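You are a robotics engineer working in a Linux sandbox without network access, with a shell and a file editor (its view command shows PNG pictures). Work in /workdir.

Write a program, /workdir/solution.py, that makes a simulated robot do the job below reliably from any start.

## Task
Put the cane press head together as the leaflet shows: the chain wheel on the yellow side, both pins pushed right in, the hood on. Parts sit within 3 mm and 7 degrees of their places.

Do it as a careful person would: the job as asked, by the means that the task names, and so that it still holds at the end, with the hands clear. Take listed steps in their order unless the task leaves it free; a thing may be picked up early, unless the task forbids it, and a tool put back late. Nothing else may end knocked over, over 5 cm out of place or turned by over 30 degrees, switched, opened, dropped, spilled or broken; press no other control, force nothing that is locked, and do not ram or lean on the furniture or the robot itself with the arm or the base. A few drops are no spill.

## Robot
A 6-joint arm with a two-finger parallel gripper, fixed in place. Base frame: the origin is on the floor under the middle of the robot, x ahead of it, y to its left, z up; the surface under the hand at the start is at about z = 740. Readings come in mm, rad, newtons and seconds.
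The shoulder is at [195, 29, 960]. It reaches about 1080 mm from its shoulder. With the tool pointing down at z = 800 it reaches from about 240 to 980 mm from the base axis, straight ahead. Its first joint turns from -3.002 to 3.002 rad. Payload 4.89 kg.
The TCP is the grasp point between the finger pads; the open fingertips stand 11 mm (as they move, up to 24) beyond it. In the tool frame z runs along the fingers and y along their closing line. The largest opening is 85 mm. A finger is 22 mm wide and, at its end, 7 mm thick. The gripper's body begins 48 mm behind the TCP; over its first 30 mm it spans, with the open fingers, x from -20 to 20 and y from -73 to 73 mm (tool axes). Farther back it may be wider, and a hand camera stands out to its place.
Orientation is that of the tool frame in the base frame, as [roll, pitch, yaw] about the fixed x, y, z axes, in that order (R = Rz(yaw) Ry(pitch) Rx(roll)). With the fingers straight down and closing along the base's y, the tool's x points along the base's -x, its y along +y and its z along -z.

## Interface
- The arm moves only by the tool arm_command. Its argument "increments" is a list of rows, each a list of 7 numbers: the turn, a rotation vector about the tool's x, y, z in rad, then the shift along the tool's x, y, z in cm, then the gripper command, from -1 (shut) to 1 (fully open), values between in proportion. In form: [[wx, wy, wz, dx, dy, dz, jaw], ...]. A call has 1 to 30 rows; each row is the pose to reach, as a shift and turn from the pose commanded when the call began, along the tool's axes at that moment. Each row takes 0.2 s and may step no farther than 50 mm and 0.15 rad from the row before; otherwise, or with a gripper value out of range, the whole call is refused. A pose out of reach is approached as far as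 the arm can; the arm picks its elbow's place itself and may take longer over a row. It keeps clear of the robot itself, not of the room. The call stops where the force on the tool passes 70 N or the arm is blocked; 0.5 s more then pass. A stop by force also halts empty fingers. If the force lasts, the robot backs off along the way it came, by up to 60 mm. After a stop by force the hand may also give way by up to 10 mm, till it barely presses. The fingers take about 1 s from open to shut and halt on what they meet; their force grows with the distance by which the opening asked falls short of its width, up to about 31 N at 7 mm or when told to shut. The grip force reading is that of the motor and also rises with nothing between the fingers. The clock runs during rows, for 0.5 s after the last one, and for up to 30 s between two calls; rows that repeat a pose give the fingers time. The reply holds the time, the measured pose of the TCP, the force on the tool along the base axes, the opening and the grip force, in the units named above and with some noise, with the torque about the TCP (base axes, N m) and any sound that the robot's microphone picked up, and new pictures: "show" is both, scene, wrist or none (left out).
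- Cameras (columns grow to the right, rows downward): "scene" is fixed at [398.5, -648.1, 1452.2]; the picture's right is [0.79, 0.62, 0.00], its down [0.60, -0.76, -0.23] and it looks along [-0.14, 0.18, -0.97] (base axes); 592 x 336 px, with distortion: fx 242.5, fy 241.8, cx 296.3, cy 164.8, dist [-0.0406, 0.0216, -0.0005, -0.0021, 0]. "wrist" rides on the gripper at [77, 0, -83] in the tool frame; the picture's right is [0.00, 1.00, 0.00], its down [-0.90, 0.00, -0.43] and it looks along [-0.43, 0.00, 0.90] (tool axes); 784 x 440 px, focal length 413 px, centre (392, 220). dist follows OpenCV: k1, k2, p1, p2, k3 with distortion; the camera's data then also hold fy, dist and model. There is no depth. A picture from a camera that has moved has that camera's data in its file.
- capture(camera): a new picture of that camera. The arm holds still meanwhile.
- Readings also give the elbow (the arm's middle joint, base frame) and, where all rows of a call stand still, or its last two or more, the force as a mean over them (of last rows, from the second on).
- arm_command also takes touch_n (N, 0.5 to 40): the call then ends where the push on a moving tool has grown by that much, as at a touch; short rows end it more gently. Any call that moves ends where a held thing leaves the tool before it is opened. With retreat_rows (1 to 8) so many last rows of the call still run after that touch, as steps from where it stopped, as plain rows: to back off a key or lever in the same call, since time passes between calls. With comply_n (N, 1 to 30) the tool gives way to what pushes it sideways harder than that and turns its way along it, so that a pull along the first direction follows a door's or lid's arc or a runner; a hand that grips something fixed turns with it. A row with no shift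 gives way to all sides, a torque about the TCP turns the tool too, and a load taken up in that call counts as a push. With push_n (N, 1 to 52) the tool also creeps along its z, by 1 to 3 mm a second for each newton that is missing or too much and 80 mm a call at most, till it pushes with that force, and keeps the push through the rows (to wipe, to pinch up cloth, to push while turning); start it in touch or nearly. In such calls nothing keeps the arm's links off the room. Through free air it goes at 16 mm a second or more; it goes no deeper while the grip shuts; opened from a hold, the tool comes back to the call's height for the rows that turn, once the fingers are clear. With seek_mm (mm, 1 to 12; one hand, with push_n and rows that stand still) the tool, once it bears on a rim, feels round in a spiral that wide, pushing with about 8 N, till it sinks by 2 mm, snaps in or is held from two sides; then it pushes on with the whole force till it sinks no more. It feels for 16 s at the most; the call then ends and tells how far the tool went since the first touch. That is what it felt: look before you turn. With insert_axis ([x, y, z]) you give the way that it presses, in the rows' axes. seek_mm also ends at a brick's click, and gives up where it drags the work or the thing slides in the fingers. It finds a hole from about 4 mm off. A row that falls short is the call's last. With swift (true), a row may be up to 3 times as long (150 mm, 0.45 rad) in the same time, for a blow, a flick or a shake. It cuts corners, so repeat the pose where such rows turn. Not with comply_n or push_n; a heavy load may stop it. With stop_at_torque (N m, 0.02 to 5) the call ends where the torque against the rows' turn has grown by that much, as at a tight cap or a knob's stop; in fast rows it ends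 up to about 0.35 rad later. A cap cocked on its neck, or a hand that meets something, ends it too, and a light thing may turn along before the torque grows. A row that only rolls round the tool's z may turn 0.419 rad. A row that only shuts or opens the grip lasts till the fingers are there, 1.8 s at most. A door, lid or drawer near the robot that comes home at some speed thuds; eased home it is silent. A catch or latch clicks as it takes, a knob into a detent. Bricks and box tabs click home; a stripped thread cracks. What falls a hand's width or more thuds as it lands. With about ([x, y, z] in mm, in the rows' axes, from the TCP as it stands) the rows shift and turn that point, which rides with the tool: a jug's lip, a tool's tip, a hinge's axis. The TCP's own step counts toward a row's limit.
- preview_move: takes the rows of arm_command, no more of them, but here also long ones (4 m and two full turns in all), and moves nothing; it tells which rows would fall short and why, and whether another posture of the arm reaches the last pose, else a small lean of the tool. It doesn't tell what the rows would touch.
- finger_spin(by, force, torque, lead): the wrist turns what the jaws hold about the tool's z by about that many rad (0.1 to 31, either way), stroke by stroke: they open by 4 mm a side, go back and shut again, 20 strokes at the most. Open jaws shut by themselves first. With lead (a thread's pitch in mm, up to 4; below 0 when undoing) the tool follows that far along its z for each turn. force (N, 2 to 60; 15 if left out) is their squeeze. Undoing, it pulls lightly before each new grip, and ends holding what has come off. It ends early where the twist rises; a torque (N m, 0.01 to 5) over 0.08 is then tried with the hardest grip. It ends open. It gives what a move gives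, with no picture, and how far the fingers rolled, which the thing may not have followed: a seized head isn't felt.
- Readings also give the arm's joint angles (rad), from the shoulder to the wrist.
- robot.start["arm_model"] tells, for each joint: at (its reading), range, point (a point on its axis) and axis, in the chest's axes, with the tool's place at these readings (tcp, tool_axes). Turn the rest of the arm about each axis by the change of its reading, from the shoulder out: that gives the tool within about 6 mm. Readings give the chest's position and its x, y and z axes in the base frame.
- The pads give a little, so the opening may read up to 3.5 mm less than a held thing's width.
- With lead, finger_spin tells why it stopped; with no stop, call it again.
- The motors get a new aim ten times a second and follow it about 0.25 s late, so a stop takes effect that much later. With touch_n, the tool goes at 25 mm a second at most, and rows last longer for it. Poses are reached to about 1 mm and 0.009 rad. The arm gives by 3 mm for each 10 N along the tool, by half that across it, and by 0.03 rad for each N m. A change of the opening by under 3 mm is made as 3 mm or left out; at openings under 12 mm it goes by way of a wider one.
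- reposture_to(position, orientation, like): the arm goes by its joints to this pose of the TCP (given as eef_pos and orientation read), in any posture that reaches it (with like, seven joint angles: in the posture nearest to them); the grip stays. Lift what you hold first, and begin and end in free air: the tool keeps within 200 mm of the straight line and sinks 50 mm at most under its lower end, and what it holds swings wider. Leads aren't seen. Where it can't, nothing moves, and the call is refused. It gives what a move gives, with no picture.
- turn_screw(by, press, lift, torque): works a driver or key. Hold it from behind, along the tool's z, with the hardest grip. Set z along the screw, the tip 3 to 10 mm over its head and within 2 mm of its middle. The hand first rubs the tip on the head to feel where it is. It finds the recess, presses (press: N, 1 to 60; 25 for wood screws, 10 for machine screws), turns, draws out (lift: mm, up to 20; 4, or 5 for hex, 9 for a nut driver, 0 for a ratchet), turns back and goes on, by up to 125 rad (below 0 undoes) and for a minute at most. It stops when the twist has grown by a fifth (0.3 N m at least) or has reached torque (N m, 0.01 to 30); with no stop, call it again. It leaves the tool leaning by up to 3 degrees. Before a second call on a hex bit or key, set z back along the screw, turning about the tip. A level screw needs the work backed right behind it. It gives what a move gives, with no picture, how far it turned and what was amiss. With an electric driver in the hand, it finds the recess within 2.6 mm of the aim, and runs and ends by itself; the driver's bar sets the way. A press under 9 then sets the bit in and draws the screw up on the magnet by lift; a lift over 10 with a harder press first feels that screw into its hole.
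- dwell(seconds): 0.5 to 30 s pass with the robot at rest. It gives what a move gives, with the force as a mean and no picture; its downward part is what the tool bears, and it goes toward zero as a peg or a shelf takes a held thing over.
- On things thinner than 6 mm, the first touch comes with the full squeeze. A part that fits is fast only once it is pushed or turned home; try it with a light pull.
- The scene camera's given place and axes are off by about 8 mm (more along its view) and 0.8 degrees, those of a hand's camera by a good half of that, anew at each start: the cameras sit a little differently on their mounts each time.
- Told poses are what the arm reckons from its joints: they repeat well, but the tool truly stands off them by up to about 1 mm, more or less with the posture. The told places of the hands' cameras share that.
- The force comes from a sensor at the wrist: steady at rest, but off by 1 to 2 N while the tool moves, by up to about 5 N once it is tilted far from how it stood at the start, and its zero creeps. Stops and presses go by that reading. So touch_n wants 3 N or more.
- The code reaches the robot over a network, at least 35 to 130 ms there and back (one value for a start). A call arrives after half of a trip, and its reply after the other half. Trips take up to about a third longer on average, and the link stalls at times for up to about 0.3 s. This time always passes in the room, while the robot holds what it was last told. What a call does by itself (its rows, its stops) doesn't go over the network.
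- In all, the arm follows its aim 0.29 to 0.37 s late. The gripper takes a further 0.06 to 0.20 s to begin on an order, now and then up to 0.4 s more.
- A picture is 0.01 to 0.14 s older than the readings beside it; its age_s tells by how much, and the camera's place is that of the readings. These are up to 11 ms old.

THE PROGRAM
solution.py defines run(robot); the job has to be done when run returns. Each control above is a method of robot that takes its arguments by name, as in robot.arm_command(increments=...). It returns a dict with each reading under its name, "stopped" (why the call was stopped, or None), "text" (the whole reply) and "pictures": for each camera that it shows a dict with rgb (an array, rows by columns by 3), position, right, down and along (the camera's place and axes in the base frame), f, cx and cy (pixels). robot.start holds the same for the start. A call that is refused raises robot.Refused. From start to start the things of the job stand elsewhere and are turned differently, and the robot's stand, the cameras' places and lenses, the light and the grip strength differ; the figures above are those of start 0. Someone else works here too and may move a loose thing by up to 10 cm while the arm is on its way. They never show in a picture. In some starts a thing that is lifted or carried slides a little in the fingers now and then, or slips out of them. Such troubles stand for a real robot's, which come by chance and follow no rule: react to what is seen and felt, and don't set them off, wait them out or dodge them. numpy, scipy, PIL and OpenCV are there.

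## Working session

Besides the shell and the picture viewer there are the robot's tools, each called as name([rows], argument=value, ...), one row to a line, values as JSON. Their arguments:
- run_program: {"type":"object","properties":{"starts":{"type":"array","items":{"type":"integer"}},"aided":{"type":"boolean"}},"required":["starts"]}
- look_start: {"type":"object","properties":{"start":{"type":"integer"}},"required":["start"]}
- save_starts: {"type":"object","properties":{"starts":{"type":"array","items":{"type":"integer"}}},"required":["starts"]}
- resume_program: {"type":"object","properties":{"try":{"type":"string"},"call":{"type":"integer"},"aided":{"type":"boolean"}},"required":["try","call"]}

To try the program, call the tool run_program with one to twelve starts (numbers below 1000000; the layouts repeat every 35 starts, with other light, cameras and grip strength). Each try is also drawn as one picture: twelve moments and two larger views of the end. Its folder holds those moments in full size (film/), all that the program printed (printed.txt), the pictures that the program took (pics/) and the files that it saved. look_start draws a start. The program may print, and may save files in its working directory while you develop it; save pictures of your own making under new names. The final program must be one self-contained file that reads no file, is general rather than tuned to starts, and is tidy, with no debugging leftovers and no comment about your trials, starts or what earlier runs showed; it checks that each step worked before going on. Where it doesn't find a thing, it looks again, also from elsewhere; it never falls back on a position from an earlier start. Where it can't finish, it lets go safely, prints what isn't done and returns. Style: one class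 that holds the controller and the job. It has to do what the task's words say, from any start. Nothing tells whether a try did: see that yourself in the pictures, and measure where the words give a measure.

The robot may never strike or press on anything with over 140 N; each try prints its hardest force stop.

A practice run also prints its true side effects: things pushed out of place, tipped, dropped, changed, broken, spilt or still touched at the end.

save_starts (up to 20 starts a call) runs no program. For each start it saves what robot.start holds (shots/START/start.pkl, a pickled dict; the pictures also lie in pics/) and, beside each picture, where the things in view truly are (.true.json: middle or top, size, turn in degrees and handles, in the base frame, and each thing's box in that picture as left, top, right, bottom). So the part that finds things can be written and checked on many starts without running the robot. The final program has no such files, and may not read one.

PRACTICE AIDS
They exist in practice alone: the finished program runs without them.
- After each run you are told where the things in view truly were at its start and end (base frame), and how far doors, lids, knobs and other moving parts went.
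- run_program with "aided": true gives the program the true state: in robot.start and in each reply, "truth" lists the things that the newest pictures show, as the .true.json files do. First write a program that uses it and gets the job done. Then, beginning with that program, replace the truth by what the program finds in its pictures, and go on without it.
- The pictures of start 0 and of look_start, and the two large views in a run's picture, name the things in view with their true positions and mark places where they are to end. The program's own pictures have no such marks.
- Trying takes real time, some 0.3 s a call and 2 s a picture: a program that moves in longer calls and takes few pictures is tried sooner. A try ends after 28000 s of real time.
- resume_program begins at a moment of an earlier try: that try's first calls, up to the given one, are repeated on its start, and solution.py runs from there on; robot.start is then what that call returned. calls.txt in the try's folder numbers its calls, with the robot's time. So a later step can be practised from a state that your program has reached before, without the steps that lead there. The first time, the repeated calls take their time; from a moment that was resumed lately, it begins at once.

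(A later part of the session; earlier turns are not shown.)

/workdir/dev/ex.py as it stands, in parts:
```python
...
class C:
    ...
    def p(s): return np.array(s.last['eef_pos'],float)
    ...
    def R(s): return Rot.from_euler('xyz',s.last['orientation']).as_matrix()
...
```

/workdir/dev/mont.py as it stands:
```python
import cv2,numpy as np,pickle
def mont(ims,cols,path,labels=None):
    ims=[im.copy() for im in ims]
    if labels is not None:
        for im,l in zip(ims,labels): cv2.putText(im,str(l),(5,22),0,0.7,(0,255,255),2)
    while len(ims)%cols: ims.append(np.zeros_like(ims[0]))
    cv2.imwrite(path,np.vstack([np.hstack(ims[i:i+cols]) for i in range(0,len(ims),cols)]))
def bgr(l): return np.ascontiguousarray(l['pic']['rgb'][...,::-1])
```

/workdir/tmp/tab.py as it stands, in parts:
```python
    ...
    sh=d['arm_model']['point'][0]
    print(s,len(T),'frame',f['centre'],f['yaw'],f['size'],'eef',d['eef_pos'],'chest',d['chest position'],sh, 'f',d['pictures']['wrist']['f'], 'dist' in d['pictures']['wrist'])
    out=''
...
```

View /workdir/tmp/a.png

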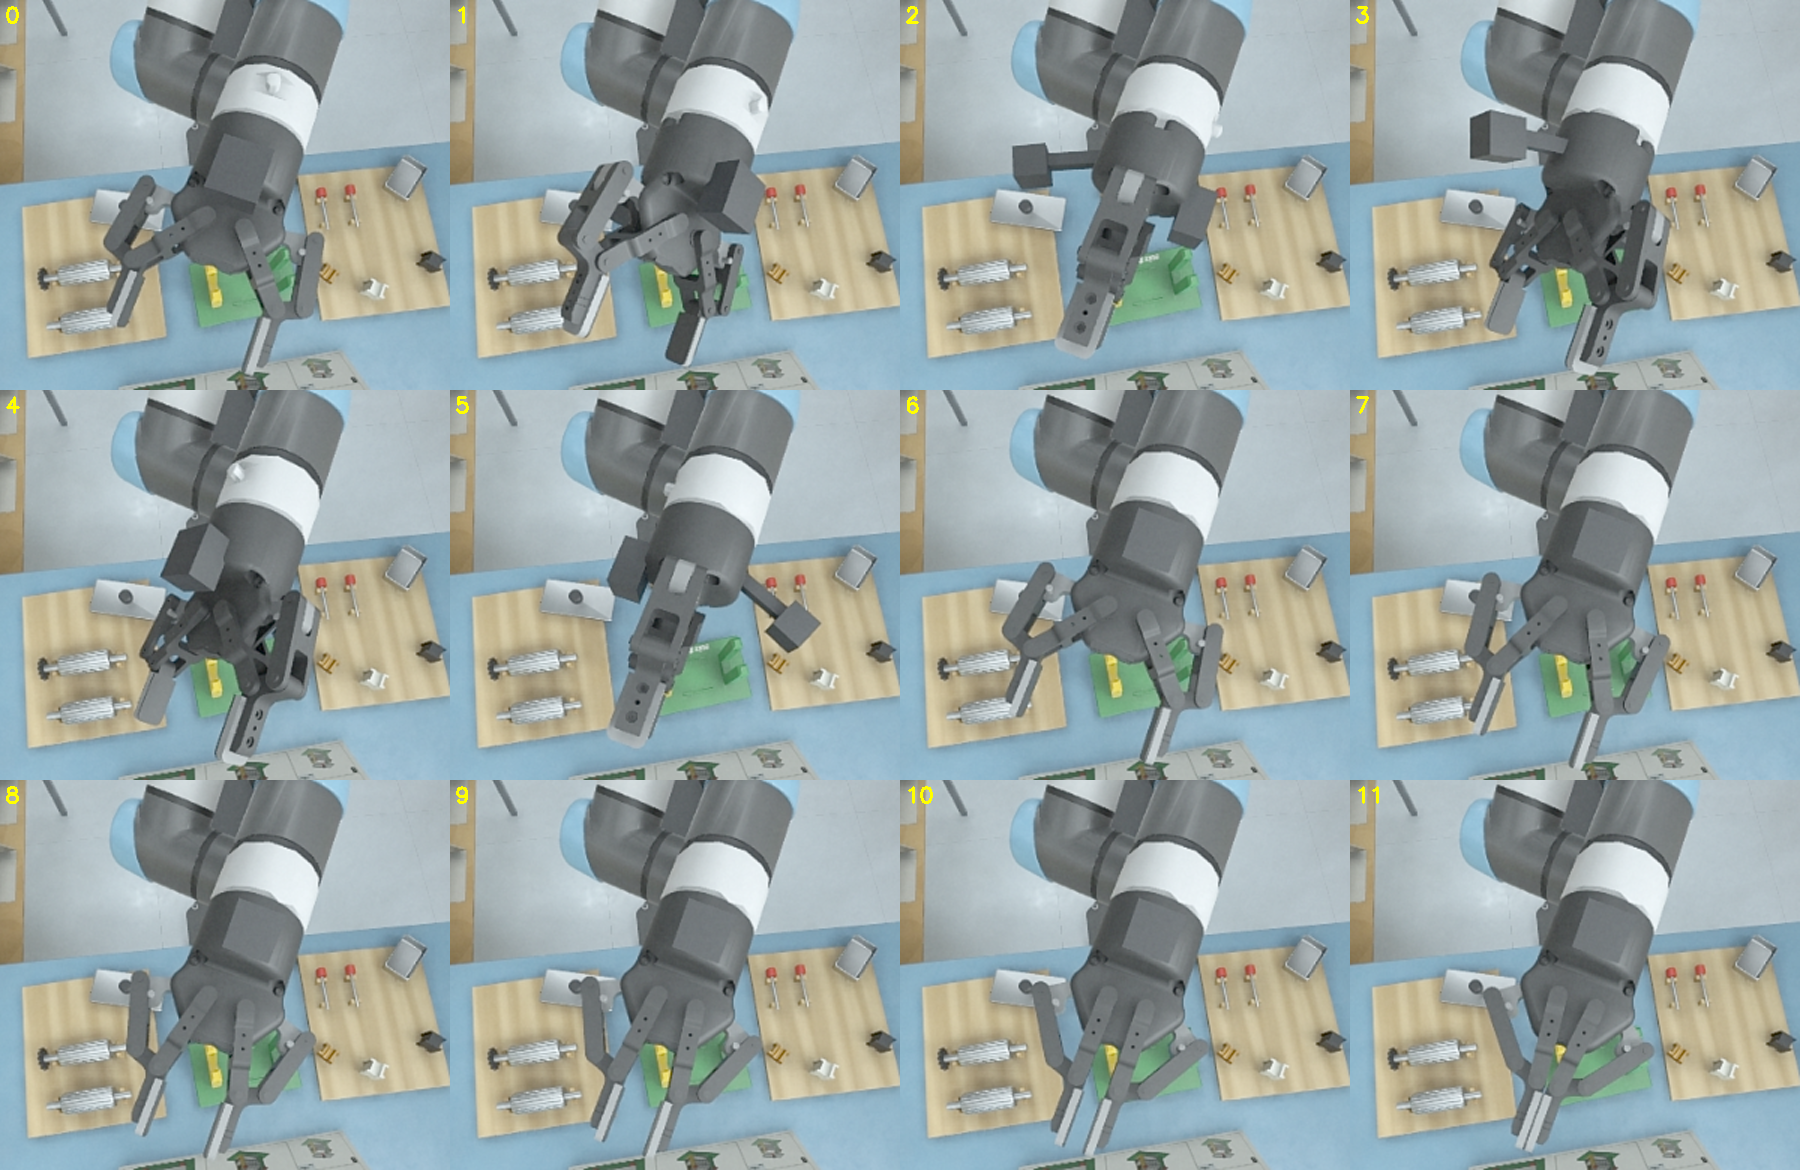

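```bash
cd /workdir; python3 - <<'E'
import sys,glob; sys.path.insert(0,'dev')
from mont import *
from ex import *
L=pickle.load(open('runs/006_start0/log.pkl','rb'))
S=[l for l in L if l['pic']['rgb'].shape[0]==336]
def proj(p,X):
    d=X-p['position']; c=np.stack([d@p['right'],d@p['down'],d@p['along']],-1)
    K=np.array([[p['f'],0,p['cx']],[0,p.get('fy',p['f']),p['cy']],[0,0,1]])
    return cv2.projectPoints(c.reshape(-1,3),np.zeros(3),np.zeros(3),K,np.array(p['dist']))[0].reshape(X.shape[:-1]+(2,)).astype(np.float32)
ims=[]
sc=2.4
for i,ax,off in [(2,0,0),(5,0,0),(0,1,-45),(6,1,0),(9,1,0),(6,1,83)]:
    l=S[i]; R=Rot.from_euler('xyz',l['ori']).as_matrix()
    a,z=np.meshgrid(np.arange(-120,120,1/sc),np.arange(-230,40,1/sc))
    P=np.zeros(a.shape+(3,)); P[...,ax]=a; P[...,2]=z; P[...,1-ax]=off
    uv=proj(l['pic'],P@R.T+l['pos'])
    im=cv2.remap((255*(bgr(l)/255.)**0.6).astype(np.uint8),uv[...,0],uv[...,1],cv2.INTER_CUBIC)
    ov=im.copy()
    for g in range(-120,121,20): cv2.line(ov,(int((g+120)*sc),0),(int((g+120)*sc),2000),(0,0,255) if g==0 else (0,200,0),1); cv2.putText(im,str(g),(int((g+120)*sc),640),0,0.4,(0,0,255))
    for g in range(-220,41,20): cv2.line(ov,(0,int((g+230)*sc)),(2000,int((g+230)*sc)),(0,0,255) if g==0 else (0,200,0),1); cv2.putText(im,str(g),(0,int((g+230)*sc)),0,0.4,(0,0,255))
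    ims.append(cv2.addWeighted(im,0.6,ov,0.4,0))
mont(ims,3,'tmp/a.png')
E
```

```text
(no output)
```

View /workdir/tmp/a.png

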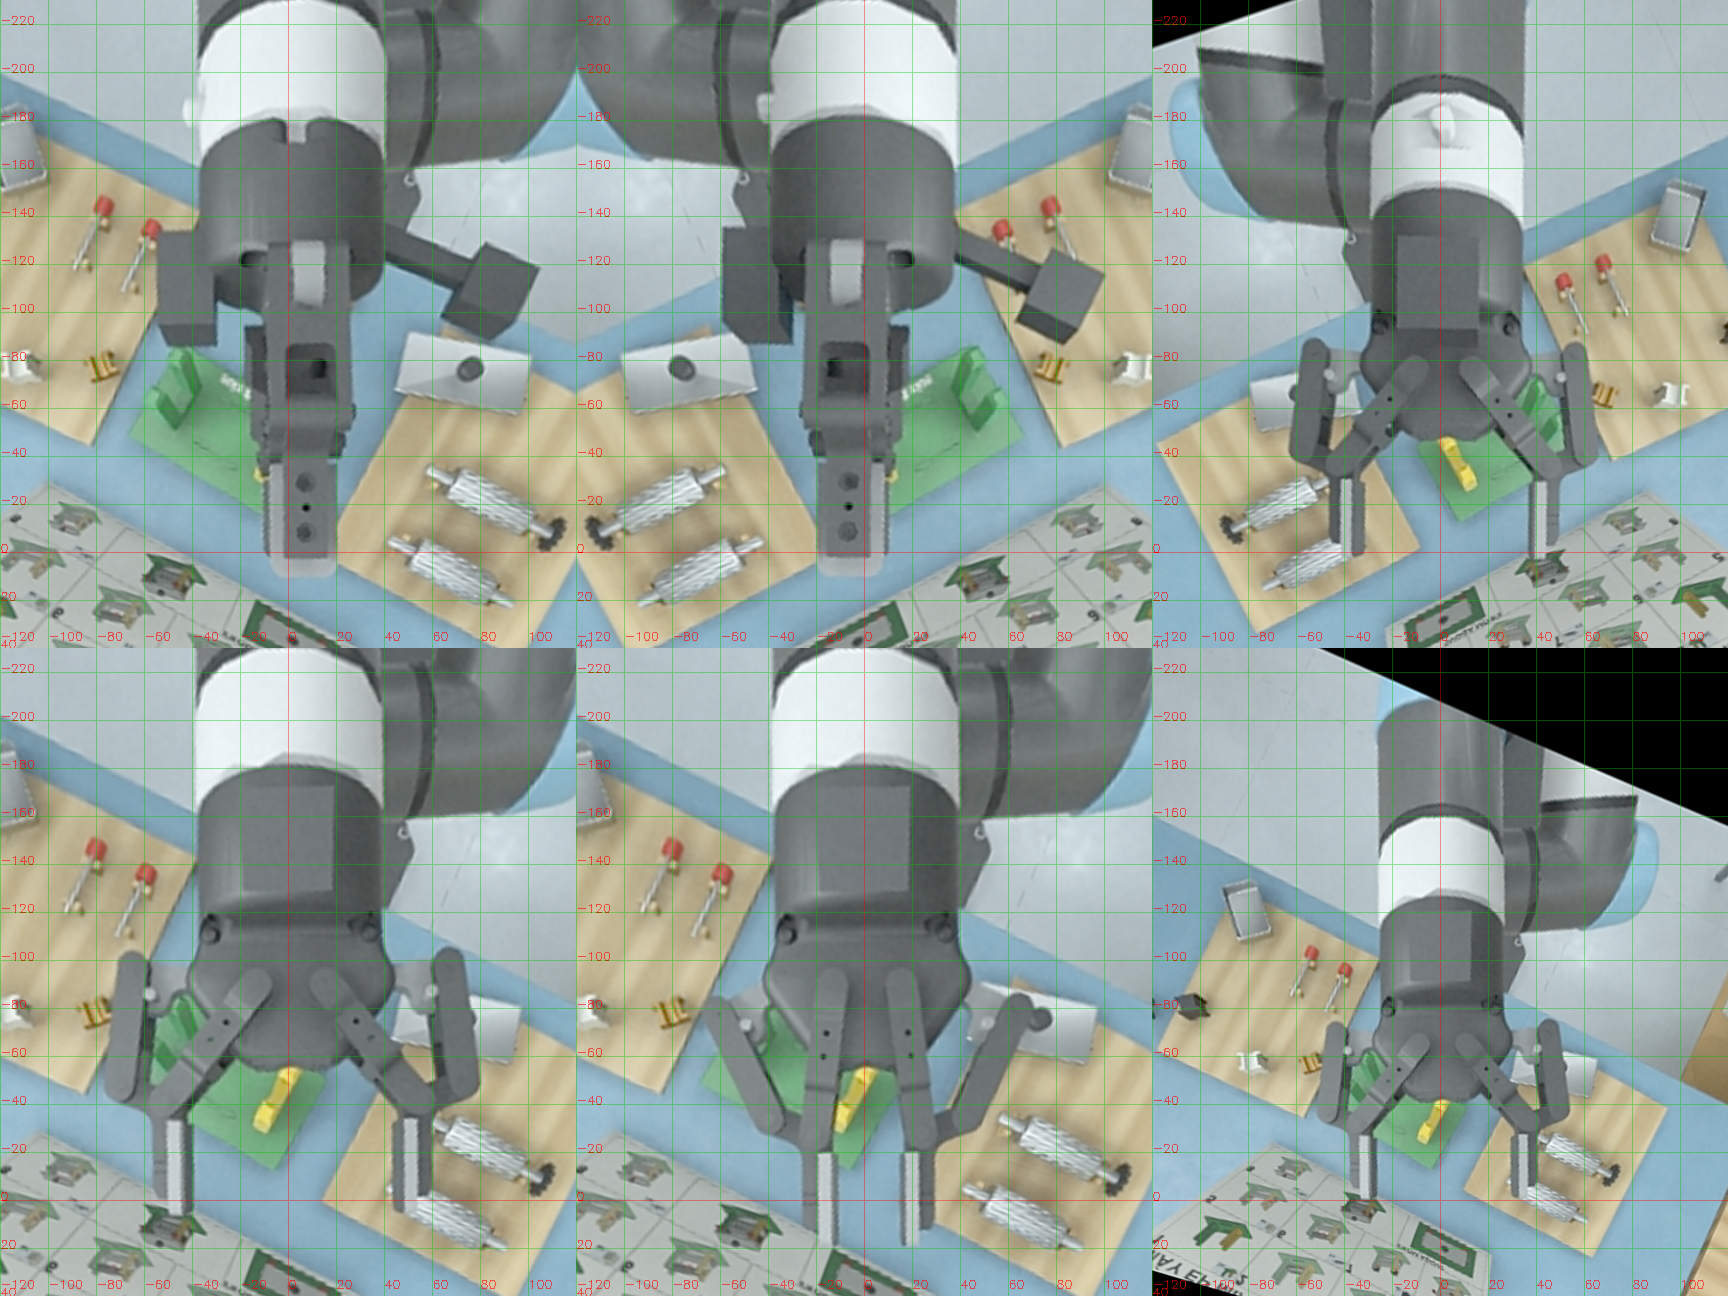

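```bash
cd /workdir; cat > dev/geo.py <<'E'
import itertools
import cv2
import numpy as np
from scipy.spatial import ConvexHull
from scipy.spatial.transform import Rotation

X, Y, Z = np.eye(3)


def unit(v):
    v = np.asarray(v, float)
    return v / np.linalg.norm(v, axis=-1, keepdims=True)


def pose(p=(0, 0, 0), R=None):
    T = np.eye(4)
    T[:3, 3] = p
    if R is not None:
        T[:3, :3] = R
    return T


def shift(x=0.0, y=0.0, z=0.0):
    return pose((x, y, z))


def turn(axis, degrees):
    return pose(R=Rotation.from_rotvec(np.radians(degrees) * np.asarray(axis, float)).as_matrix())


def twist(v):
    """Pose from a shift (mm) and a rotation vector (rad)."""
    return pose(v[:3], Rotation.from_rotvec(v[3:]).as_matrix())


def untwist(T):
    return np.r_[T[:3, 3], Rotation.from_matrix(T[:3, :3]).as_rotvec()]


def inv(T):
    return pose(-T[:3, :3].T @ T[:3, 3], T[:3, :3].T)


def apply(T, points):
    return np.asarray(points, float) @ T[:3, :3].T + T[:3, 3]


def box(x0, x1, y0, y1, z0, z1):
    return np.array(list(itertools.product((x0, x1), (y0, y1), (z0, z1))), float)


def lathe(profile, n=20):
    """Corners of a round body about x, from (x, radius) pairs."""
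    a = (np.arange(n) + 0.5) * 2 * np.pi / n
    return np.vstack([np.c_[np.full(n, x), r * np.cos(a), r * np.sin(a)] for x, r in profile])


def rounded(a, b, r, z, n=3):
    """Corners of a level rectangle with half sides a, b and corner radius r."""
    t = np.linspace(0, np.pi / 2, n + 1)
    quarter = np.c_[a - r + r * np.cos(t), b - r + r * np.sin(t), np.full(n + 1, z)]
    return np.vstack([quarter * (sx, sy, 1) for sx in (1, -1) for sy in (1, -1)])


class Shape:
    """A union of convex pieces, with sample points on the edges that can show in a picture."""

    def __init__(self, pieces, spacing=2.0, edges=True):
        self.pieces = [np.asarray(p, float) for p in pieces]
        self.corners = np.vstack(self.pieces)
        hulls = [ConvexHull(p) for p in self.pieces]
        planes = [h.equations[np.unique(h.equations.round(4) + 0.0, axis=0, return_index=True)[1]] for h in hulls]
        self.planes = np.vstack(planes)
        self.first = np.cumsum([0] + [len(p) for p in planes[:-1]])
        if edges:
            self._sample_edges(hulls, spacing)

    def _sample_edges(self, hulls, spacing):
        rows, base = [], 0
        for hull in hulls:
            for f, others in enumerate(hull.neighbors):
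                for k, g in enumerate(others):
                    n1, n2 = hull.equations[f, :3], hull.equations[g, :3]
                    if f < g and n1 @ n2 < 0.9999:
                        i, j = np.delete(hull.simplices[f], k)
                        n = max(1, round(np.linalg.norm(hull.points[i] - hull.points[j]) / spacing))
                        rows += [(base + i, base + j, t, *n1, *n2) for t in (np.arange(n) + 0.5) / n]
            base += len(hull.points)
        rows = np.array(rows)
        self.ij = rows[:, :3]
        a, b = self.corners[rows[:, 0].astype(int)], self.corners[rows[:, 1].astype(int)]
        point, along, n1, n2 = a + (b - a) * rows[:, 2:3], unit(b - a), rows[:, 3:6], rows[:, 6:9]
        # How much of a small ring round the edge lies in the body tells a crease from a flush joint.
        t = (np.arange(48) + 0.3) * np.pi / 24
        ring = point[:, None] + 0.1 * (np.cos(t)[:, None] * n1[:, None] + np.sin(t)[:, None] * np.cross(along, n1)[:, None])
        filled = (self.distance(ring.reshape(-1, 3)) < 1e-6).reshape(-1, len(t)).mean(1)
        crease = np.abs(filled - 0.5) > 0.09
        keep = (filled < 0.9) & (crease | ((n1 * n2).sum(1) > 0.8))
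        keep &= np.isin(np.arange(len(point)), np.unique(point.round(2), axis=0, return_index=True)[1])
        self.point, self.along, self.n1, self.n2, self.crease, self.ij = (v[keep] for v in (point, along, n1, n2, crease, self.ij))

    def distance(self, points):
        """Lower bound of each point's distance from the body; negative inside."""
        d = self.planes[:, :3] @ points.T + self.planes[:, 3:]
        return np.maximum.reduceat(d, self.first).min(0)

    def hides(self, points, eye, grow=-0.08):
        """Whether the body stands between each point and the eye."""
        d = self.planes[:, :3] @ points.T + self.planes[:, 3:] - grow
        rate = self.planes[:, :3] @ (eye - points).T
        t = -d / np.where(np.abs(rate) < 1e-9, 1e-9, rate)
        enter = np.maximum.reduceat(np.where(rate <= -1e-9, t, 0), self.first)
        leave = np.minimum.reduceat(np.where(rate > -1e-9, t, 1), self.first)
        return (np.maximum(enter, 0) < np.minimum(leave, 1)).any(0)

    def visible(self, eye):
        """Indices of the edge samples seen from the eye, and which of them lie on the outline."""
        ray = eye - self.point
        s1, s2 = (ray * self.n1).sum(1) > 0, (ray * self.n2).sum(1) > 0
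        index = np.flatnonzero((self.crease & (s1 | s2)) | (s1 != s2))
        index = index[~self.hides(self.point[index], eye)]
        return index, (s1 != s2)[index]
E
cat > dev/fitdim.py <<'E'
# offline: fit dimensions + poses + hand-eye
import sys; sys.path.insert(0,'/workdir/dev')
from geo import *
import pickle
from scipy.ndimage import map_coordinates
def camT(p):
    R=Rotation.from_matrix(np.array([p['right'],p['down'],p['along']]).T).as_matrix()
    return pose(p['position'],R)
def prj(p,P): return np.c_[p['cx']+p['f']*P[:,0]/P[:,2],p['cy']+p['f']*P[:,1]/P[:,2]]-0.5
FM=np.zeros((440,784),np.uint8)
cv2.fillPoly(FM,[np.array([(60,440),(205,296),(238,296),(250,350),(200,440)]),np.array([(724,440),(590,296),(550,296),(536,350),(590,440)])],1)
FM=cv2.dilate(FM,np.ones((35,35),np.uint8))
def feat(p):
    return cv2.GaussianBlur(np.sqrt(p['rgb'].astype(np.float32)/255),(0,0),0.7)
def search(im,uv,n,w):
    s=np.arange(-w-1,w+1.01,0.5)
    t=n[:,::-1]*[1,-1]
    pr=0
    for k in (-1,0,1):
        P=(uv[:,None]+n[:,None]*s[None,:,None]+k*t[:,None]).astype(np.float32)
        pr=pr+cv2.remap(im,P[...,0],P[...,1],cv2.INTER_CUBIC,borderMode=cv2.BORDER_REPLICATE)/3
    g=np.linalg.norm(pr[:,2:]-pr[:,:-2],axis=2); s=s[1:-1]
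    pk=(g[:,1:-1]>=g[:,:-2])&(g[:,1:-1]>=g[:,2:])
    sc=np.where(pk,np.sqrt(g[:,1:-1])*np.exp(-0.5*(s[1:-1]/(0.7*w))**2),0)
    k=sc.argmax(1)+1; i=np.arange(len(k))
    a,b,c=g[i,k-1],g[i,k],g[i,k+1]
    off=s[k]+0.5*0.5*(a-c)/np.minimum(a-2*b+c,-1e-9)
    return off,np.where(sc.max(1)>0,b,0)
def fit(pics,build,dims,free,T,he,fit_he=False,dof=(0,1,2,3,4,5),ws=(12,8,5,3,2,2,1.5,1.5),spacing=2.0,perview=0,draw=None,sel=None):
    ims=[feat(p) for p in pics]; dims=dict(dims)
    V=[np.zeros(6) for p in pics]
    for w in ws:
        S=Shape(build(dims),spacing)
        obs=[]
        for p,im,v in zip(pics,ims,V):
            M=inv(camT(p)@twist(he)@twist(v))@T
            idx,out=S.visible(inv(M)[:3,3])
            if sel is not None: idx=idx[sel(S.point[idx],dims)]
            uv=prj(p,apply(M,S.point[idx])); tg=unit(prj(p,apply(M,S.point[idx]+S.along[idx]*0.1))-uv); n=tg[:,::-1]*[1,-1]
            ok=(uv>8).all(1)&(uv<[776,432]).all(1); ok[ok]=FM[uv[ok,1].astype(int),uv[ok,0].astype(int)]==0
            if not ok.any(): obs.append(None); continue
            idx,uv,n=idx[ok],uv[ok],n[ok]
            off,g=search(im,uv,n,w)
            wt=np.clip((g-0.008)/0.03,0,1)
            obs.append((idx,uv+n*off[:,None],n,wt))
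        nd=len(free); npose=len(dof)
        def unpack(x):
            d=dict(dims); 
            for k,nm in enumerate(free): d[nm]+=x[k]
            v=np.zeros(6); v[list(dof)]=x[nd:nd+npose]; v[3:]/=100
            h=he+(x[nd+npose:nd+npose+6]*[1,1,1,.01,.01,.01] if fit_he else 0)
            VV=[V[i]+x[nd+npose+6+6*i:][:6]*[1,1,1,.01,.01,.01] for i in range(len(V))] if perview else V
            return d,T@twist(v),h,VV
        def res(x):
            d,T2,h,VV=unpack(x); C=np.vstack(build(d)); r=[]
            for p,o,v in zip(pics,obs,VV):
                if o is None: continue
                ij=S.ij[o[0]]; a,b=C[ij[:,0].astype(int)],C[ij[:,1].astype(int)]
                P=a+(b-a)*ij[:,2:3]
                r.append(((prj(p,apply(inv(camT(p)@twist(h)@twist(v))@T2,P))-o[1])*o[2]).sum(1))
            if perview: r.append((np.array(VV)*[1,1,1,500,500,500]).ravel()*perview)
            return np.concatenate(r)
        W=np.concatenate([o[3] for o in obs if o is not None]); nW=len(W)
        x=np.zeros(nd+npose+6+(6*len(V) if perview else 0)); r=res(x)
        J=np.array([(res(x+1e-3*e)-r)/1e-3 for e in np.eye(len(x))]).T
        for it in range(6):
            rr=r+J@x; ww=np.ones(len(r)); ww[:nW]=W/(1+(rr[:nW]/(0.3*w))**2)
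            x=-np.linalg.solve(J.T@(J*ww[:,None])+0.05*np.eye(len(x)),J.T@(ww*r))
        dims,T,he,V=unpack(x)
    rr=(r+J@x)[:nW]
    print('median res',np.median(np.abs(rr[W>0.5])).round(3),'n',nW,{k:round(float(dims[k]),2) for k in free})
    print('pose',T[:3,3].round(2),Rotation.from_matrix(T[:3,:3]).as_euler('xyz',degrees=True).round(2),'he',he[:3].round(2),np.degrees(he[3:]).round(3))
    if perview: print('per view sd',np.std(V,0)[:3].round(2),np.degrees(np.std(V,0)[3:]).round(3))
    out=[]
    S=Shape(build(dims),spacing/2)
    for p,v in zip(pics,V):
        M=inv(camT(p)@twist(he)@twist(v))@T; idx,_=S.visible(inv(M)[:3,3]); uv=prj(p,apply(M,S.point[idx]))
        lo=np.clip(uv.min(0)-10,0,[700,400]); hi=np.clip(uv.max(0)+10,50,[784,440]); c=(lo+hi)/2; h=(hi-lo).max()/2; k=300/h
        A=np.array([[-k,0,300+k*c[0]],[0,-k,300+k*c[1]]])
        im=cv2.warpAffine((255*(p['rgb'][...,::-1]/255.)**0.7).astype(np.uint8),A,(600,600),flags=cv2.INTER_CUBIC)
        for q in uv@A[:,:2].T+A[:,2]: cv2.circle(im,(int(q[0]*16),int(q[1]*16)),10,(255,0,255),-1,cv2.LINE_AA,4)
        out.append(im)
    return dims,T,he,out
E
cat > tmp/f1.py <<'E'
import sys; sys.path.insert(0,'/workdir/dev')
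from fitdim import *
from mont import mont
L=pickle.load(open('runs/005_start2/log.pkl','rb'))
pics=[L[i]['pic'] for i in range(7,23)]
def build(d):
    P=[np.vstack([box(-100,100,-62,62,0,d['hb']-d['cb']),box(-100+d['cb'],100-d['cb'],-62+d['cb'],62-d['cb'],d['hb']-.1,d['hb'])[1::2]])]
    for s in (1,-1):
        for t in (1,-1):
            c=d['c']
            P.append(np.vstack([box(d['x0'],d['x1'],d['y0'],d['y1'],d['hb'],d['top']-d['ch']),box(d['x0']+c,d['x1']-c,d['y0']+d['cy'],d['y1']-d['cy2'],0,d['top'])[1::2]])*(s,t,1))
        P.append(box(d['x0'],d['x1'],-d['y0'],d['y0'],d['hb'],d['sl'])*(s,1,1))
        P.append(box(-d['rx'],d['rx'],d['r0'],d['r1'],d['hb'],d['rh'])*(1,s,1))
    return P
dims=dict(hb=10,cb=1.,x0=50,x1=66,y0=13,y1=30,top=166,ch=4,c=3,cy=3,cy2=3,sl=30,rx=30,r0=29,r1=32,rh=13)
T=pose((714,-135,740))@turn(Z,-85); he=np.zeros(6)
dims,T,he,out=fit(pics,build,dims,[],T,he,True,ws=(16,12,8,6),spacing=3)
dims,T,he,out=fit(pics,build,dims,['x0','x1','y0','y1','sl'],T,he,True,ws=(10,8,6,4),spacing=3)
dims,T,he,out=fit(pics,build,dims,[k for k in dims if k not in('cb',)],T,he,True,ws=(4,3,3,2,2),spacing=2)
dims,T,he,out=fit(pics,build,dims,[k for k in dims if k not in('cb',)],T,he,True,ws=(2,2,1.5,1.5),spacing=2,perview=3)
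pickle.dump((dims,T,he),open('tmp/frame.pkl','wb'))
mont([out[i] for i in (1,3,4,5,11,13)],3,'tmp/a.png')
E
time python3 tmp/f1.py
```

```text
median res 1.165 n 18147 {}
pose [ 715.31 -134.87  741.35] [ 5.0e-02 -1.0e-02 -8.5e+01] he [4.57 2.88 0.1 ] [ 1.178 -0.181  0.314]
median res 0.523 n 18163 {'x0': 52.13, 'x1': 67.85, 'y0': 12.86, 'y1': 29.91, 'sl': 36.55}
pose [ 715.15 -134.97  741.36] [ -0.    -0.   -84.96] he [ 4.52  0.94 -2.76] [ 0.823 -0.162  0.262]
median res 0.426 n 26997 {'hb': 11.08, 'x0': 52.1, 'x1': 67.85, 'y0': 12.86, 'y1': 29.92, 'top': 165.19, 'ch': 4.21, 'c': 3.76, 'cy': 3.81, 'cy2': 3.81, 'sl': 36.71, 'rx': 30.13, 'r0': 29.48, 'r1': 32.74, 'rh': 13.37}
pose [ 715.11 -134.95  741.29] [-2.000e-02  1.000e-02 -8.501e+01] he [ 4.67 -0.06 -2.48] [ 0.62  -0.193  0.3  ]
median res 0.364 n 27063 {'hb': 12.09, 'x0': 52.22, 'x1': 68.02, 'y0': 12.91, 'y1': 29.93, 'top': 166.05, 'ch': 4.27, 'c': 3.78, 'cy': 3.85, 'cy2': 3.77, 'sl': 37.28, 'rx': 30.5, 'r0': 29.94, 'r1': 33.24, 'rh': 15.05}
pose [ 715.09 -134.93  740.68] [-0.000e+00  2.000e-02 -8.496e+01] he [ 4.63 -0.28 -3.26] [ 0.558 -0.175  0.269]
per view sd [0.09 0.16 0.23] [0.023 0.015 0.01 ]
real	0m14.251s
user	0m17.343s
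sys	0m2.303s
```

View /workdir/tmp/a.png

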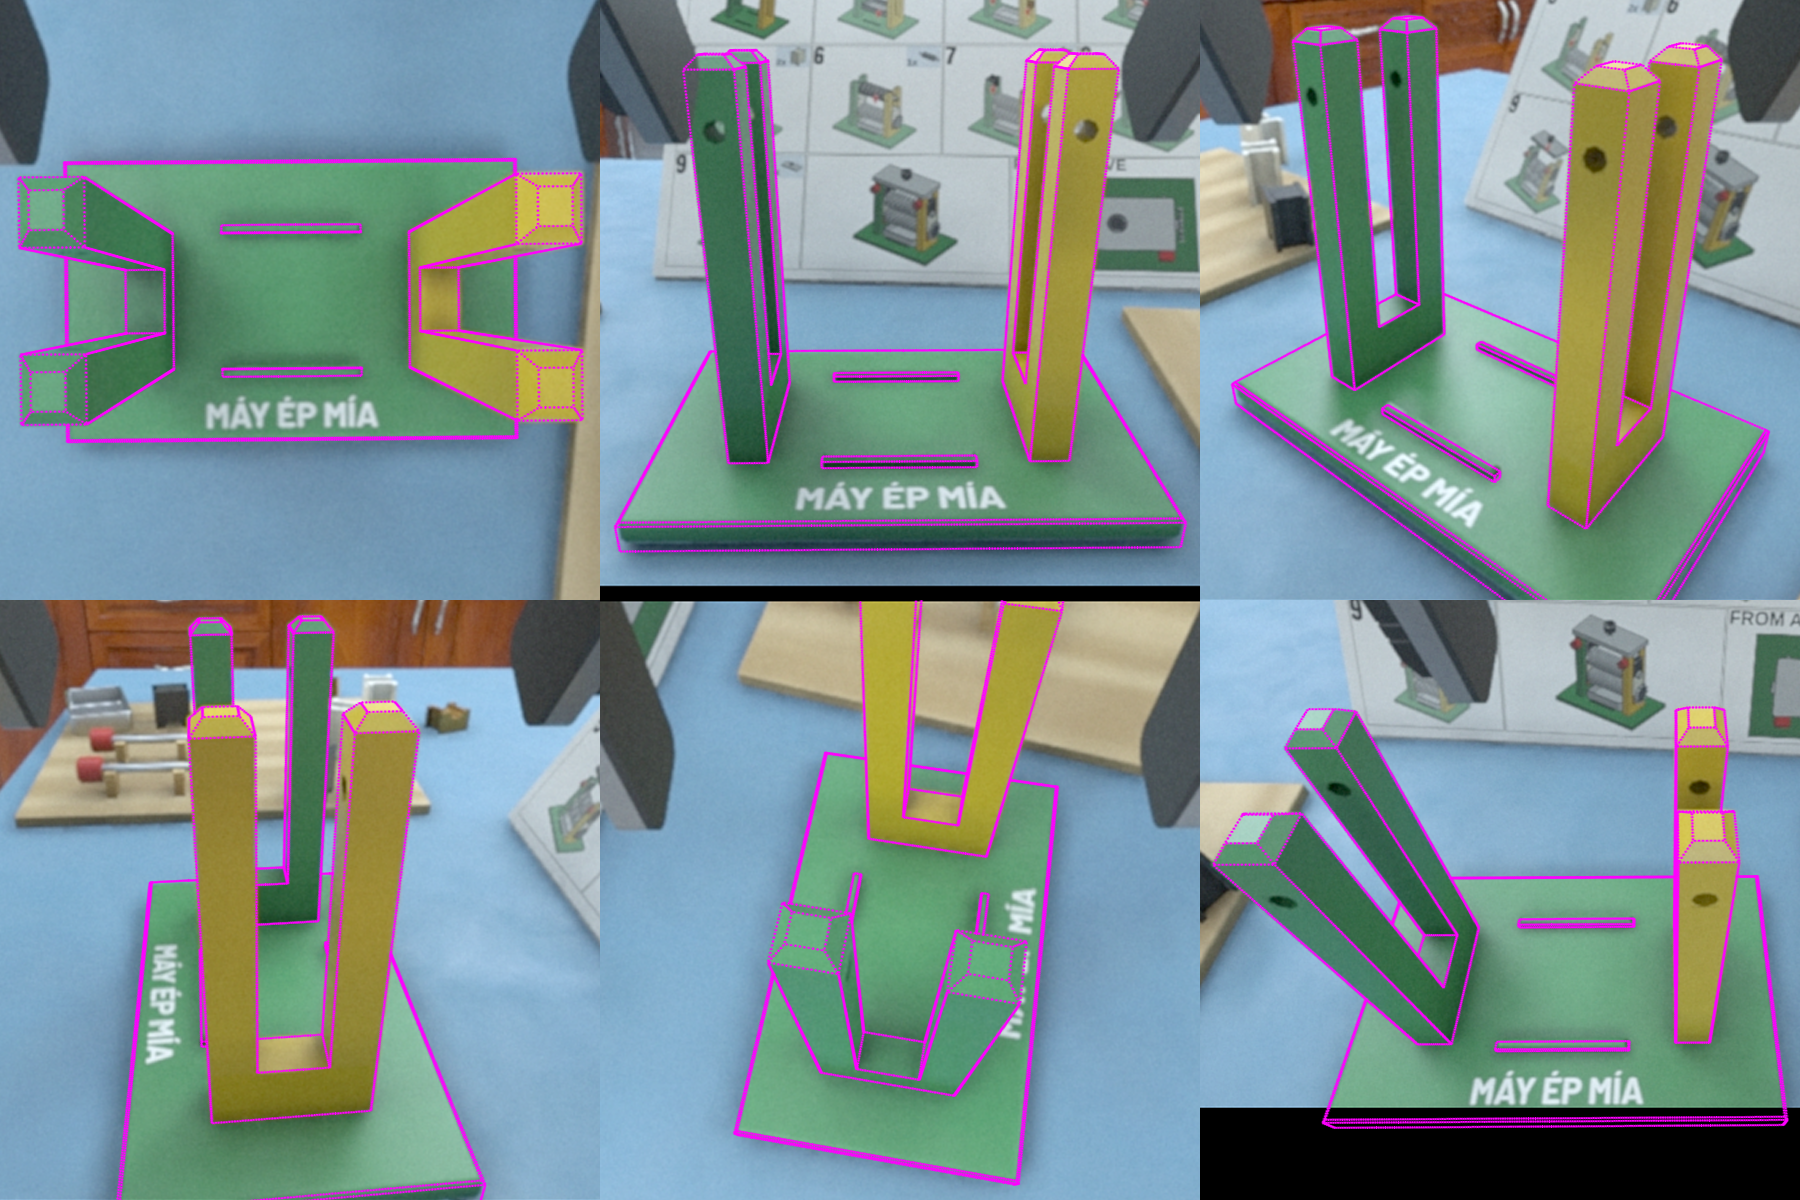

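```bash
cd /workdir; cat > tmp/f2.py <<'E'
import sys; sys.path.insert(0,'/workdir/dev')
from fitdim import *
from mont import mont
L=pickle.load(open('runs/005_start2/log.pkl','rb'))
dims,TF,he=pickle.load(open('tmp/frame.pkl','rb'))
# rectified hole pictures
ims=[]
for i,x,y in [(10,60,-30),(10,-60,-30),(11,60,-30),(15,-60,-30),(20,60,13),(19,-60,13)]:
    p=L[i]['pic']; a,z=np.meshgrid(np.arange(-12,12,1/12)+x,np.arange(168,134,-1/12))
    P=np.stack([a,np.full(a.shape,y),z],-1).reshape(-1,3)
    uv=prj(p,apply(inv(camT(p)@twist(he))@TF,P)).reshape(a.shape+(2,)).astype(np.float32)
    im=cv2.remap(np.ascontiguousarray(p['rgb'][...,::-1]),uv[...,0],uv[...,1],cv2.INTER_CUBIC)
    g=im.astype(float).sum(2); sub=g[130:330,70:218]; 
    for zz in range(136,168,2): cv2.line(im,(0,(168-zz)*12),(30,(168-zz)*12),(0,0,255)); cv2.putText(im,str(zz),(32,(168-zz)*12+4),0,0.35,(255,255,255))
    for xx in range(-10,11,2): cv2.line(im,((xx+12)*12,390),((xx+12)*12,408),(0,0,255))
    ims.append(im)
row1=np.hstack(ims)
T=[t for t in L[-1]['truth'] if t['name'] in ('juice pan','locking pin')]
ims=[]
for i,k in [(60,0),(61,0),(63,0),(64,1),(65,1),(67,1),(68,2),(71,2)]:
    p=L[i]['pic']; u,v=prj(p,apply(inv(camT(p)@twist(he)),[T[k]['centre']]))[0]
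    c=cv2.getRectSubPix(np.ascontiguousarray(p['rgb'][...,::-1]),(280,280),(u,v))
    ims.append(cv2.resize(cv2.rotate(c,cv2.ROTATE_180),(432,432),interpolation=cv2.INTER_CUBIC))
cv2.imwrite('tmp/a.png',np.vstack([row1,np.hstack(ims[:4]),np.hstack(ims[4:])]))
E
python3 tmp/f2.py
```

```text
(no output)
```

View /workdir/tmp/a.png

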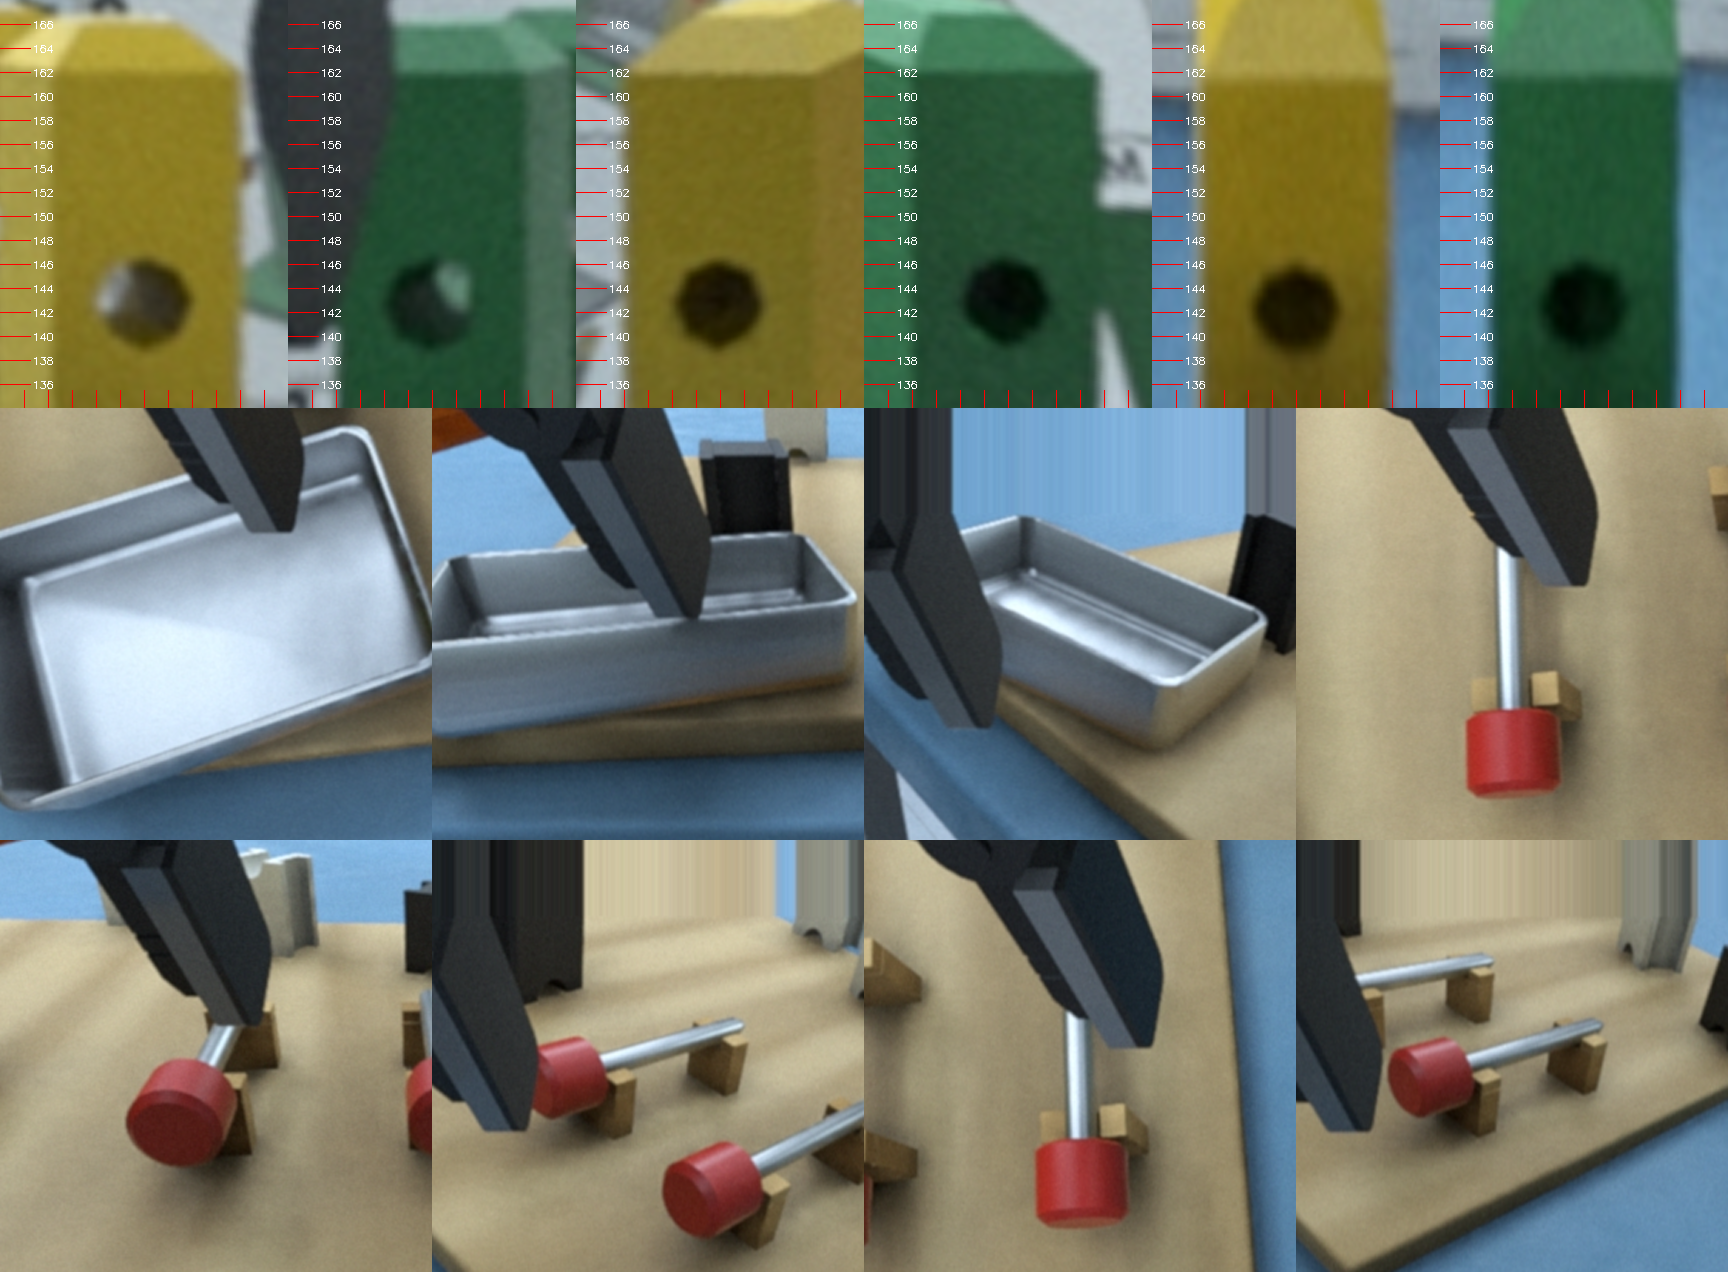

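```bash
cd /workdir; cat > tmp/f3.py <<'E'
import sys; sys.path.insert(0,'/workdir/dev')
from fitdim import *
from mont import mont
L=pickle.load(open('runs/005_start2/log.pkl','rb'))
dims,TF,he=pickle.load(open('tmp/frame.pkl','rb'))
TT=L[-1]['truth']
def get(n,k=0): return [t for t in TT if t['name']==n][k]
def bearing(h,top,bot):
    def b(d):
        P=[]
        a=np.linspace(0,np.pi,7); 
        def hi(i): return d['h']/2-(d['r']*np.sin(a[i]) if top else 0)
        def lo(i): return -d['h']/2+(d['r']*np.sin(a[i]) if bot else 0)
        for i in range(6):
            P.append(np.array([(x,d['r']*np.cos(a[j]),z) for x in (-d['x'],d['x']) for j in (i,i+1) for z in (lo(j),hi(j))]))
        for s in (1,-1):
            P.append(box(-d['x'],d['x'],d['r'],d['yc'],-d['h']/2,d['h']/2)*(1,s,1))
            for t in (1,-1): P.append(box(d['xi'],d['x'],d['yc'],d['y'],-d['h']/2,d['h']/2)*(t,s,1))
        return P
    return b,dict(h=h,r=7.2,x=13,y=17,xi=9,yc=12)
outs=[]
for nm,k,idx,h,top,bot in [('bronze bearing',0,[36,37,39,45,49],22,1,0),('nylon bearing',1,[48,49,51,53,47,46,44,45],42,1,1),('cap bearing',0,[52,53,55,10,11],36,0,1),('cap bearing',1,[56,57,59,61,65],36,0,1)]:
    t=get(nm,k); T=pose(np.array(t['centre'])+[1,0,.7])@turn(Z,t['yaw']); b,d=bearing(h,top,bot)
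    pics=[L[i]['pic'] for i in idx]; print(nm,t['centre'])
    d,T,_,out=fit(pics,b,d,[],T,he,ws=(6,4,3),spacing=1)
    d,T,_,out=fit(pics,b,d,list(d),T,he,ws=(3,3,2,2,1.5),spacing=1); outs.append(out[1])
def pin(d): return [lathe([(-43,d['R']-d['c']),(-43+d['c'],d['R']),(d['hx'],d['R'])]),lathe([(d['hx'],d['r']),(43-d['tl'],d['r']),(43,d['tr'])],12)]
t=get('locking pin',1); T=pose(np.array(t['centre'])+[1,0,.7])@turn(Z,t['yaw']+90); pics=[L[i]['pic'] for i in (68,69,71,64,65,67,8,9)]
d=dict(R=10,c=1.5,hx=-27,r=3,tl=5,tr=1)
d,T,_,out=fit(pics,pin,d,[],T,he,dof=(0,1,2,4,5),ws=(6,4,3),spacing=1)
d,T,_,out=fit(pics,pin,d,list(d),T,he,dof=(0,1,2,4,5),ws=(4,3,3,2,2),spacing=1); outs+= [out[2],out[6]]
def roller(d):
    P=[lathe([(-d['b'],d['R']-d['c']),(-d['b']+d['c'],d['R']),(d['b']-d['c'],d['R']),(d['b'],d['R']-d['c'])],24),lathe([(-d['e'],d['r']),(d['e'],d['r'])],16)]
    if 's0' in d: P.append(lathe([(d['s0'],d['sr']),(d['s1'],d['sr'])],24))
    return P
t=get('drive roller'); T=pose(np.array(t['centre'])+[1,0,.7])@turn(Z,t['yaw']-90)@shift(-2.5); pics=[L[i]['pic'] for i in (23,24,25,26)]
d=dict(b=45,R=20,c=1.5,e=77,r=6,s0=76,s1=82,sr=19)
d,T,_,out=fit(pics,roller,d,[],T,he,dof=(0,1,2,4,5),ws=(6,4,3),spacing=1)
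d,T,_,out=fit(pics,roller,d,list(d),T,he,dof=(0,1,2,4,5),ws=(5,4,3,3,2,2),spacing=1); outs+=out[:1]+out[3:]
def hood(d):
    return [np.vstack([rounded(d['a'],d['b'],3,0),rounded(d['a'],d['b'],3,d['h'])]),apply(turn(Y,-90),lathe([(d['k0'],d['kr']-d['c0']),(d['k0']+d['c0'],d['kr']),(d['k1']-d['c1'],d['kr']),(d['k1'],d['kr']-d['c1'])])),apply(turn(Y,-90),lathe([(d['h'],d['sr']),(d['k0'],d['sr'])],12))]
t=get('roller hood'); T=pose(np.array(t['centre'])+[1,0,.7-19])@turn(Z,t['yaw']); pics=[L[i]['pic'] for i in (31,32,33,34,25,26)]
d=dict(a=72.5,b=34.5,h=12,k0=18,k1=38,kr=13,c0=2,c1=2,sr=6)
d,T,_,out=fit(pics,hood,d,[],T,he,ws=(6,4,3),spacing=1)
d,T,_,out=fit(pics,hood,d,list(d),T,he,ws=(5,4,3,3,2,2),spacing=1); outs+=out[1:3]
def pan(d):
    return [np.vstack([rounded(d['a0']-2,d['b0']-2,d['r']-2,-10),rounded(d['a0'],d['b0'],d['r'],-8),rounded(d['a'],d['b'],d['r'],d['h'])])]
t=get('juice pan'); T=pose(np.array(t['centre'])+[1,0,.7])@turn(Z,t['yaw']); pics=[L[i]['pic'] for i in (60,61,63,57,56,59)]
d=dict(a=44,b=28,a0=44,b0=28,r=5,h=10)
d,T,_,out=fit(pics,pan,d,[],T,he,ws=(6,4,3),spacing=1)
d,T,_,out=fit(pics,pan,d,list(d),T,he,ws=(5,4,3,3,2,2),spacing=1); outs+=out[1:3]
mont([cv2.resize(o,(450,450)) for o in outs],4,'tmp/a.png')
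E
python3 tmp/f3.py 2>&1 | grep -v '{}' | cut -c1-200
```

```text
bronze bearing [891.0, 254.0, 751.0]
pose [892.41 254.04 751.15] [ -0.62  -0.6  114.31] he [ 4.63 -0.28 -3.26] [ 0.558 -0.175  0.269]
median res 0.309 n 1852 {'h': 21.28, 'r': 7.34, 'x': 12.67, 'y': 16.8, 'xi': 8.76, 'yc': 12.14}
pose [892.25 253.69 751.63] [-3.0000e-01 -4.0000e-02  1.1411e+02] he [ 4.63 -0.28 -3.26] [ 0.558 -0.175  0.269]
nylon bearing [777.0, 167.0, 771.0]
pose [778.56 166.79 771.52] [-1.3000e-01 -0.0000e+00  1.5525e+02] he [ 4.63 -0.28 -3.26] [ 0.558 -0.175  0.269]
median res 0.385 n 4094 {'h': 41.79, 'r': 7.52, 'x': 12.82, 'y': 16.96, 'xi': 8.72, 'yc': 12.15}
pose [778.48 166.82 771.53] [-5.0000e-02 -4.0000e-02  1.5537e+02] he [ 4.63 -0.28 -3.26] [ 0.558 -0.175  0.269]
cap bearing [748.0, 82.0, 768.0]
pose [749.49  82.25 768.09] [  0.45  -0.07 -19.49] he [ 4.63 -0.28 -3.26] [ 0.558 -0.175  0.269]
median res 0.325 n 1972 {'h': 35.02, 'r': 7.11, 'x': 12.47, 'y': 16.65, 'xi': 8.63, 'yc': 12.0}
pose [748.55  81.68 768.84] [ -0.07   0.04 -19.26] he [ 4.63 -0.28 -3.26] [ 0.558 -0.175  0.269]
cap bearing [625.0, 241.0, 768.0]
pose [626.84 241.73 768.5 ] [ -0.51  -0.35 101.78] he [ 4.63 -0.28 -3.26] [ 0.558 -0.175  0.269]
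median res 0.385 n 1607 {'h': 35.46, 'r': 6.75, 'x': 12.5, 'y': 16.7, 'xi': 8.71, 'yc': 11.94}
pose [626.46 241.4  768.79] [-1.8000e-01  9.0000e-02  1.0147e+02] he [ 4.63 -0.28 -3.26] [ 0.558 -0.175  0.269]
pose [618.63  87.38 770.39] [ 0.   -0.48  3.04] he [ 4.63 -0.28 -3.26] [ 0.558 -0.175  0.269]
median res 0.509 n 1925 {'R': 9.93, 'c': 1.96, 'hx': -25.82, 'r': 3.01, 'tl': 4.71, 'tr': 0.04}
pose [618.28  87.34 770.39] [ 0.   -0.51  2.9 ] he [ 4.63 -0.28 -3.26] [ 0.558 -0.175  0.269]
pose [ 708.68 -396.64  778.65] [  0.    -0.74 -91.15] he [ 4.63 -0.28 -3.26] [ 0.558 -0.175  0.269]
median res 0.47 n 2763 {'b': 46.2, 'R': 20.01, 'c': 1.87, 'e': 77.05, 'r': 6.96, 's0': 76.62, 's1': 81.19, 'sr': 19.61}
pose [ 708.86 -396.78  778.14] [ -0.    -0.29 -90.76] he [ 4.63 -0.28 -3.26] [ 0.558 -0.175  0.269]
pose [ 580.52 -461.07  749.88] [2.1000e-01 2.0000e-02 1.1023e+02] he [ 4.63 -0.28 -3.26] [ 0.558 -0.175  0.269]
median res 0.392 n 3618 {'a': 72.4, 'b': 34.32, 'h': 10.59, 'k0': 16.46, 'k1': 37.36, 'kr': 12.88, 'c0': 3.58, 'c1': 2.95, 'sr': 6.23}
pose [ 580.59 -461.04  751.15] [-1.4000e-01  9.0000e-02  1.1022e+02] he [ 4.63 -0.28 -3.26] [ 0.558 -0.175  0.269]
pose [553.45 253.77 760.18] [8.0000e-02 9.0000e-02 1.0721e+02] he [ 4.63 -0.28 -3.26] [ 0.558 -0.175  0.269]
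median res 0.509 n 1927 {'a': 43.88, 'b': 27.88, 'a0': 43.99, 'b0': 28.07, 'r': 5.08, 'h': 8.94}
pose [553.41 253.67 761.27] [-1.4000e-01 -7.0000e-02  1.0726e+02] he [ 4.63 -0.28 -3.26] [ 0.558 -0.175  0.269]
```

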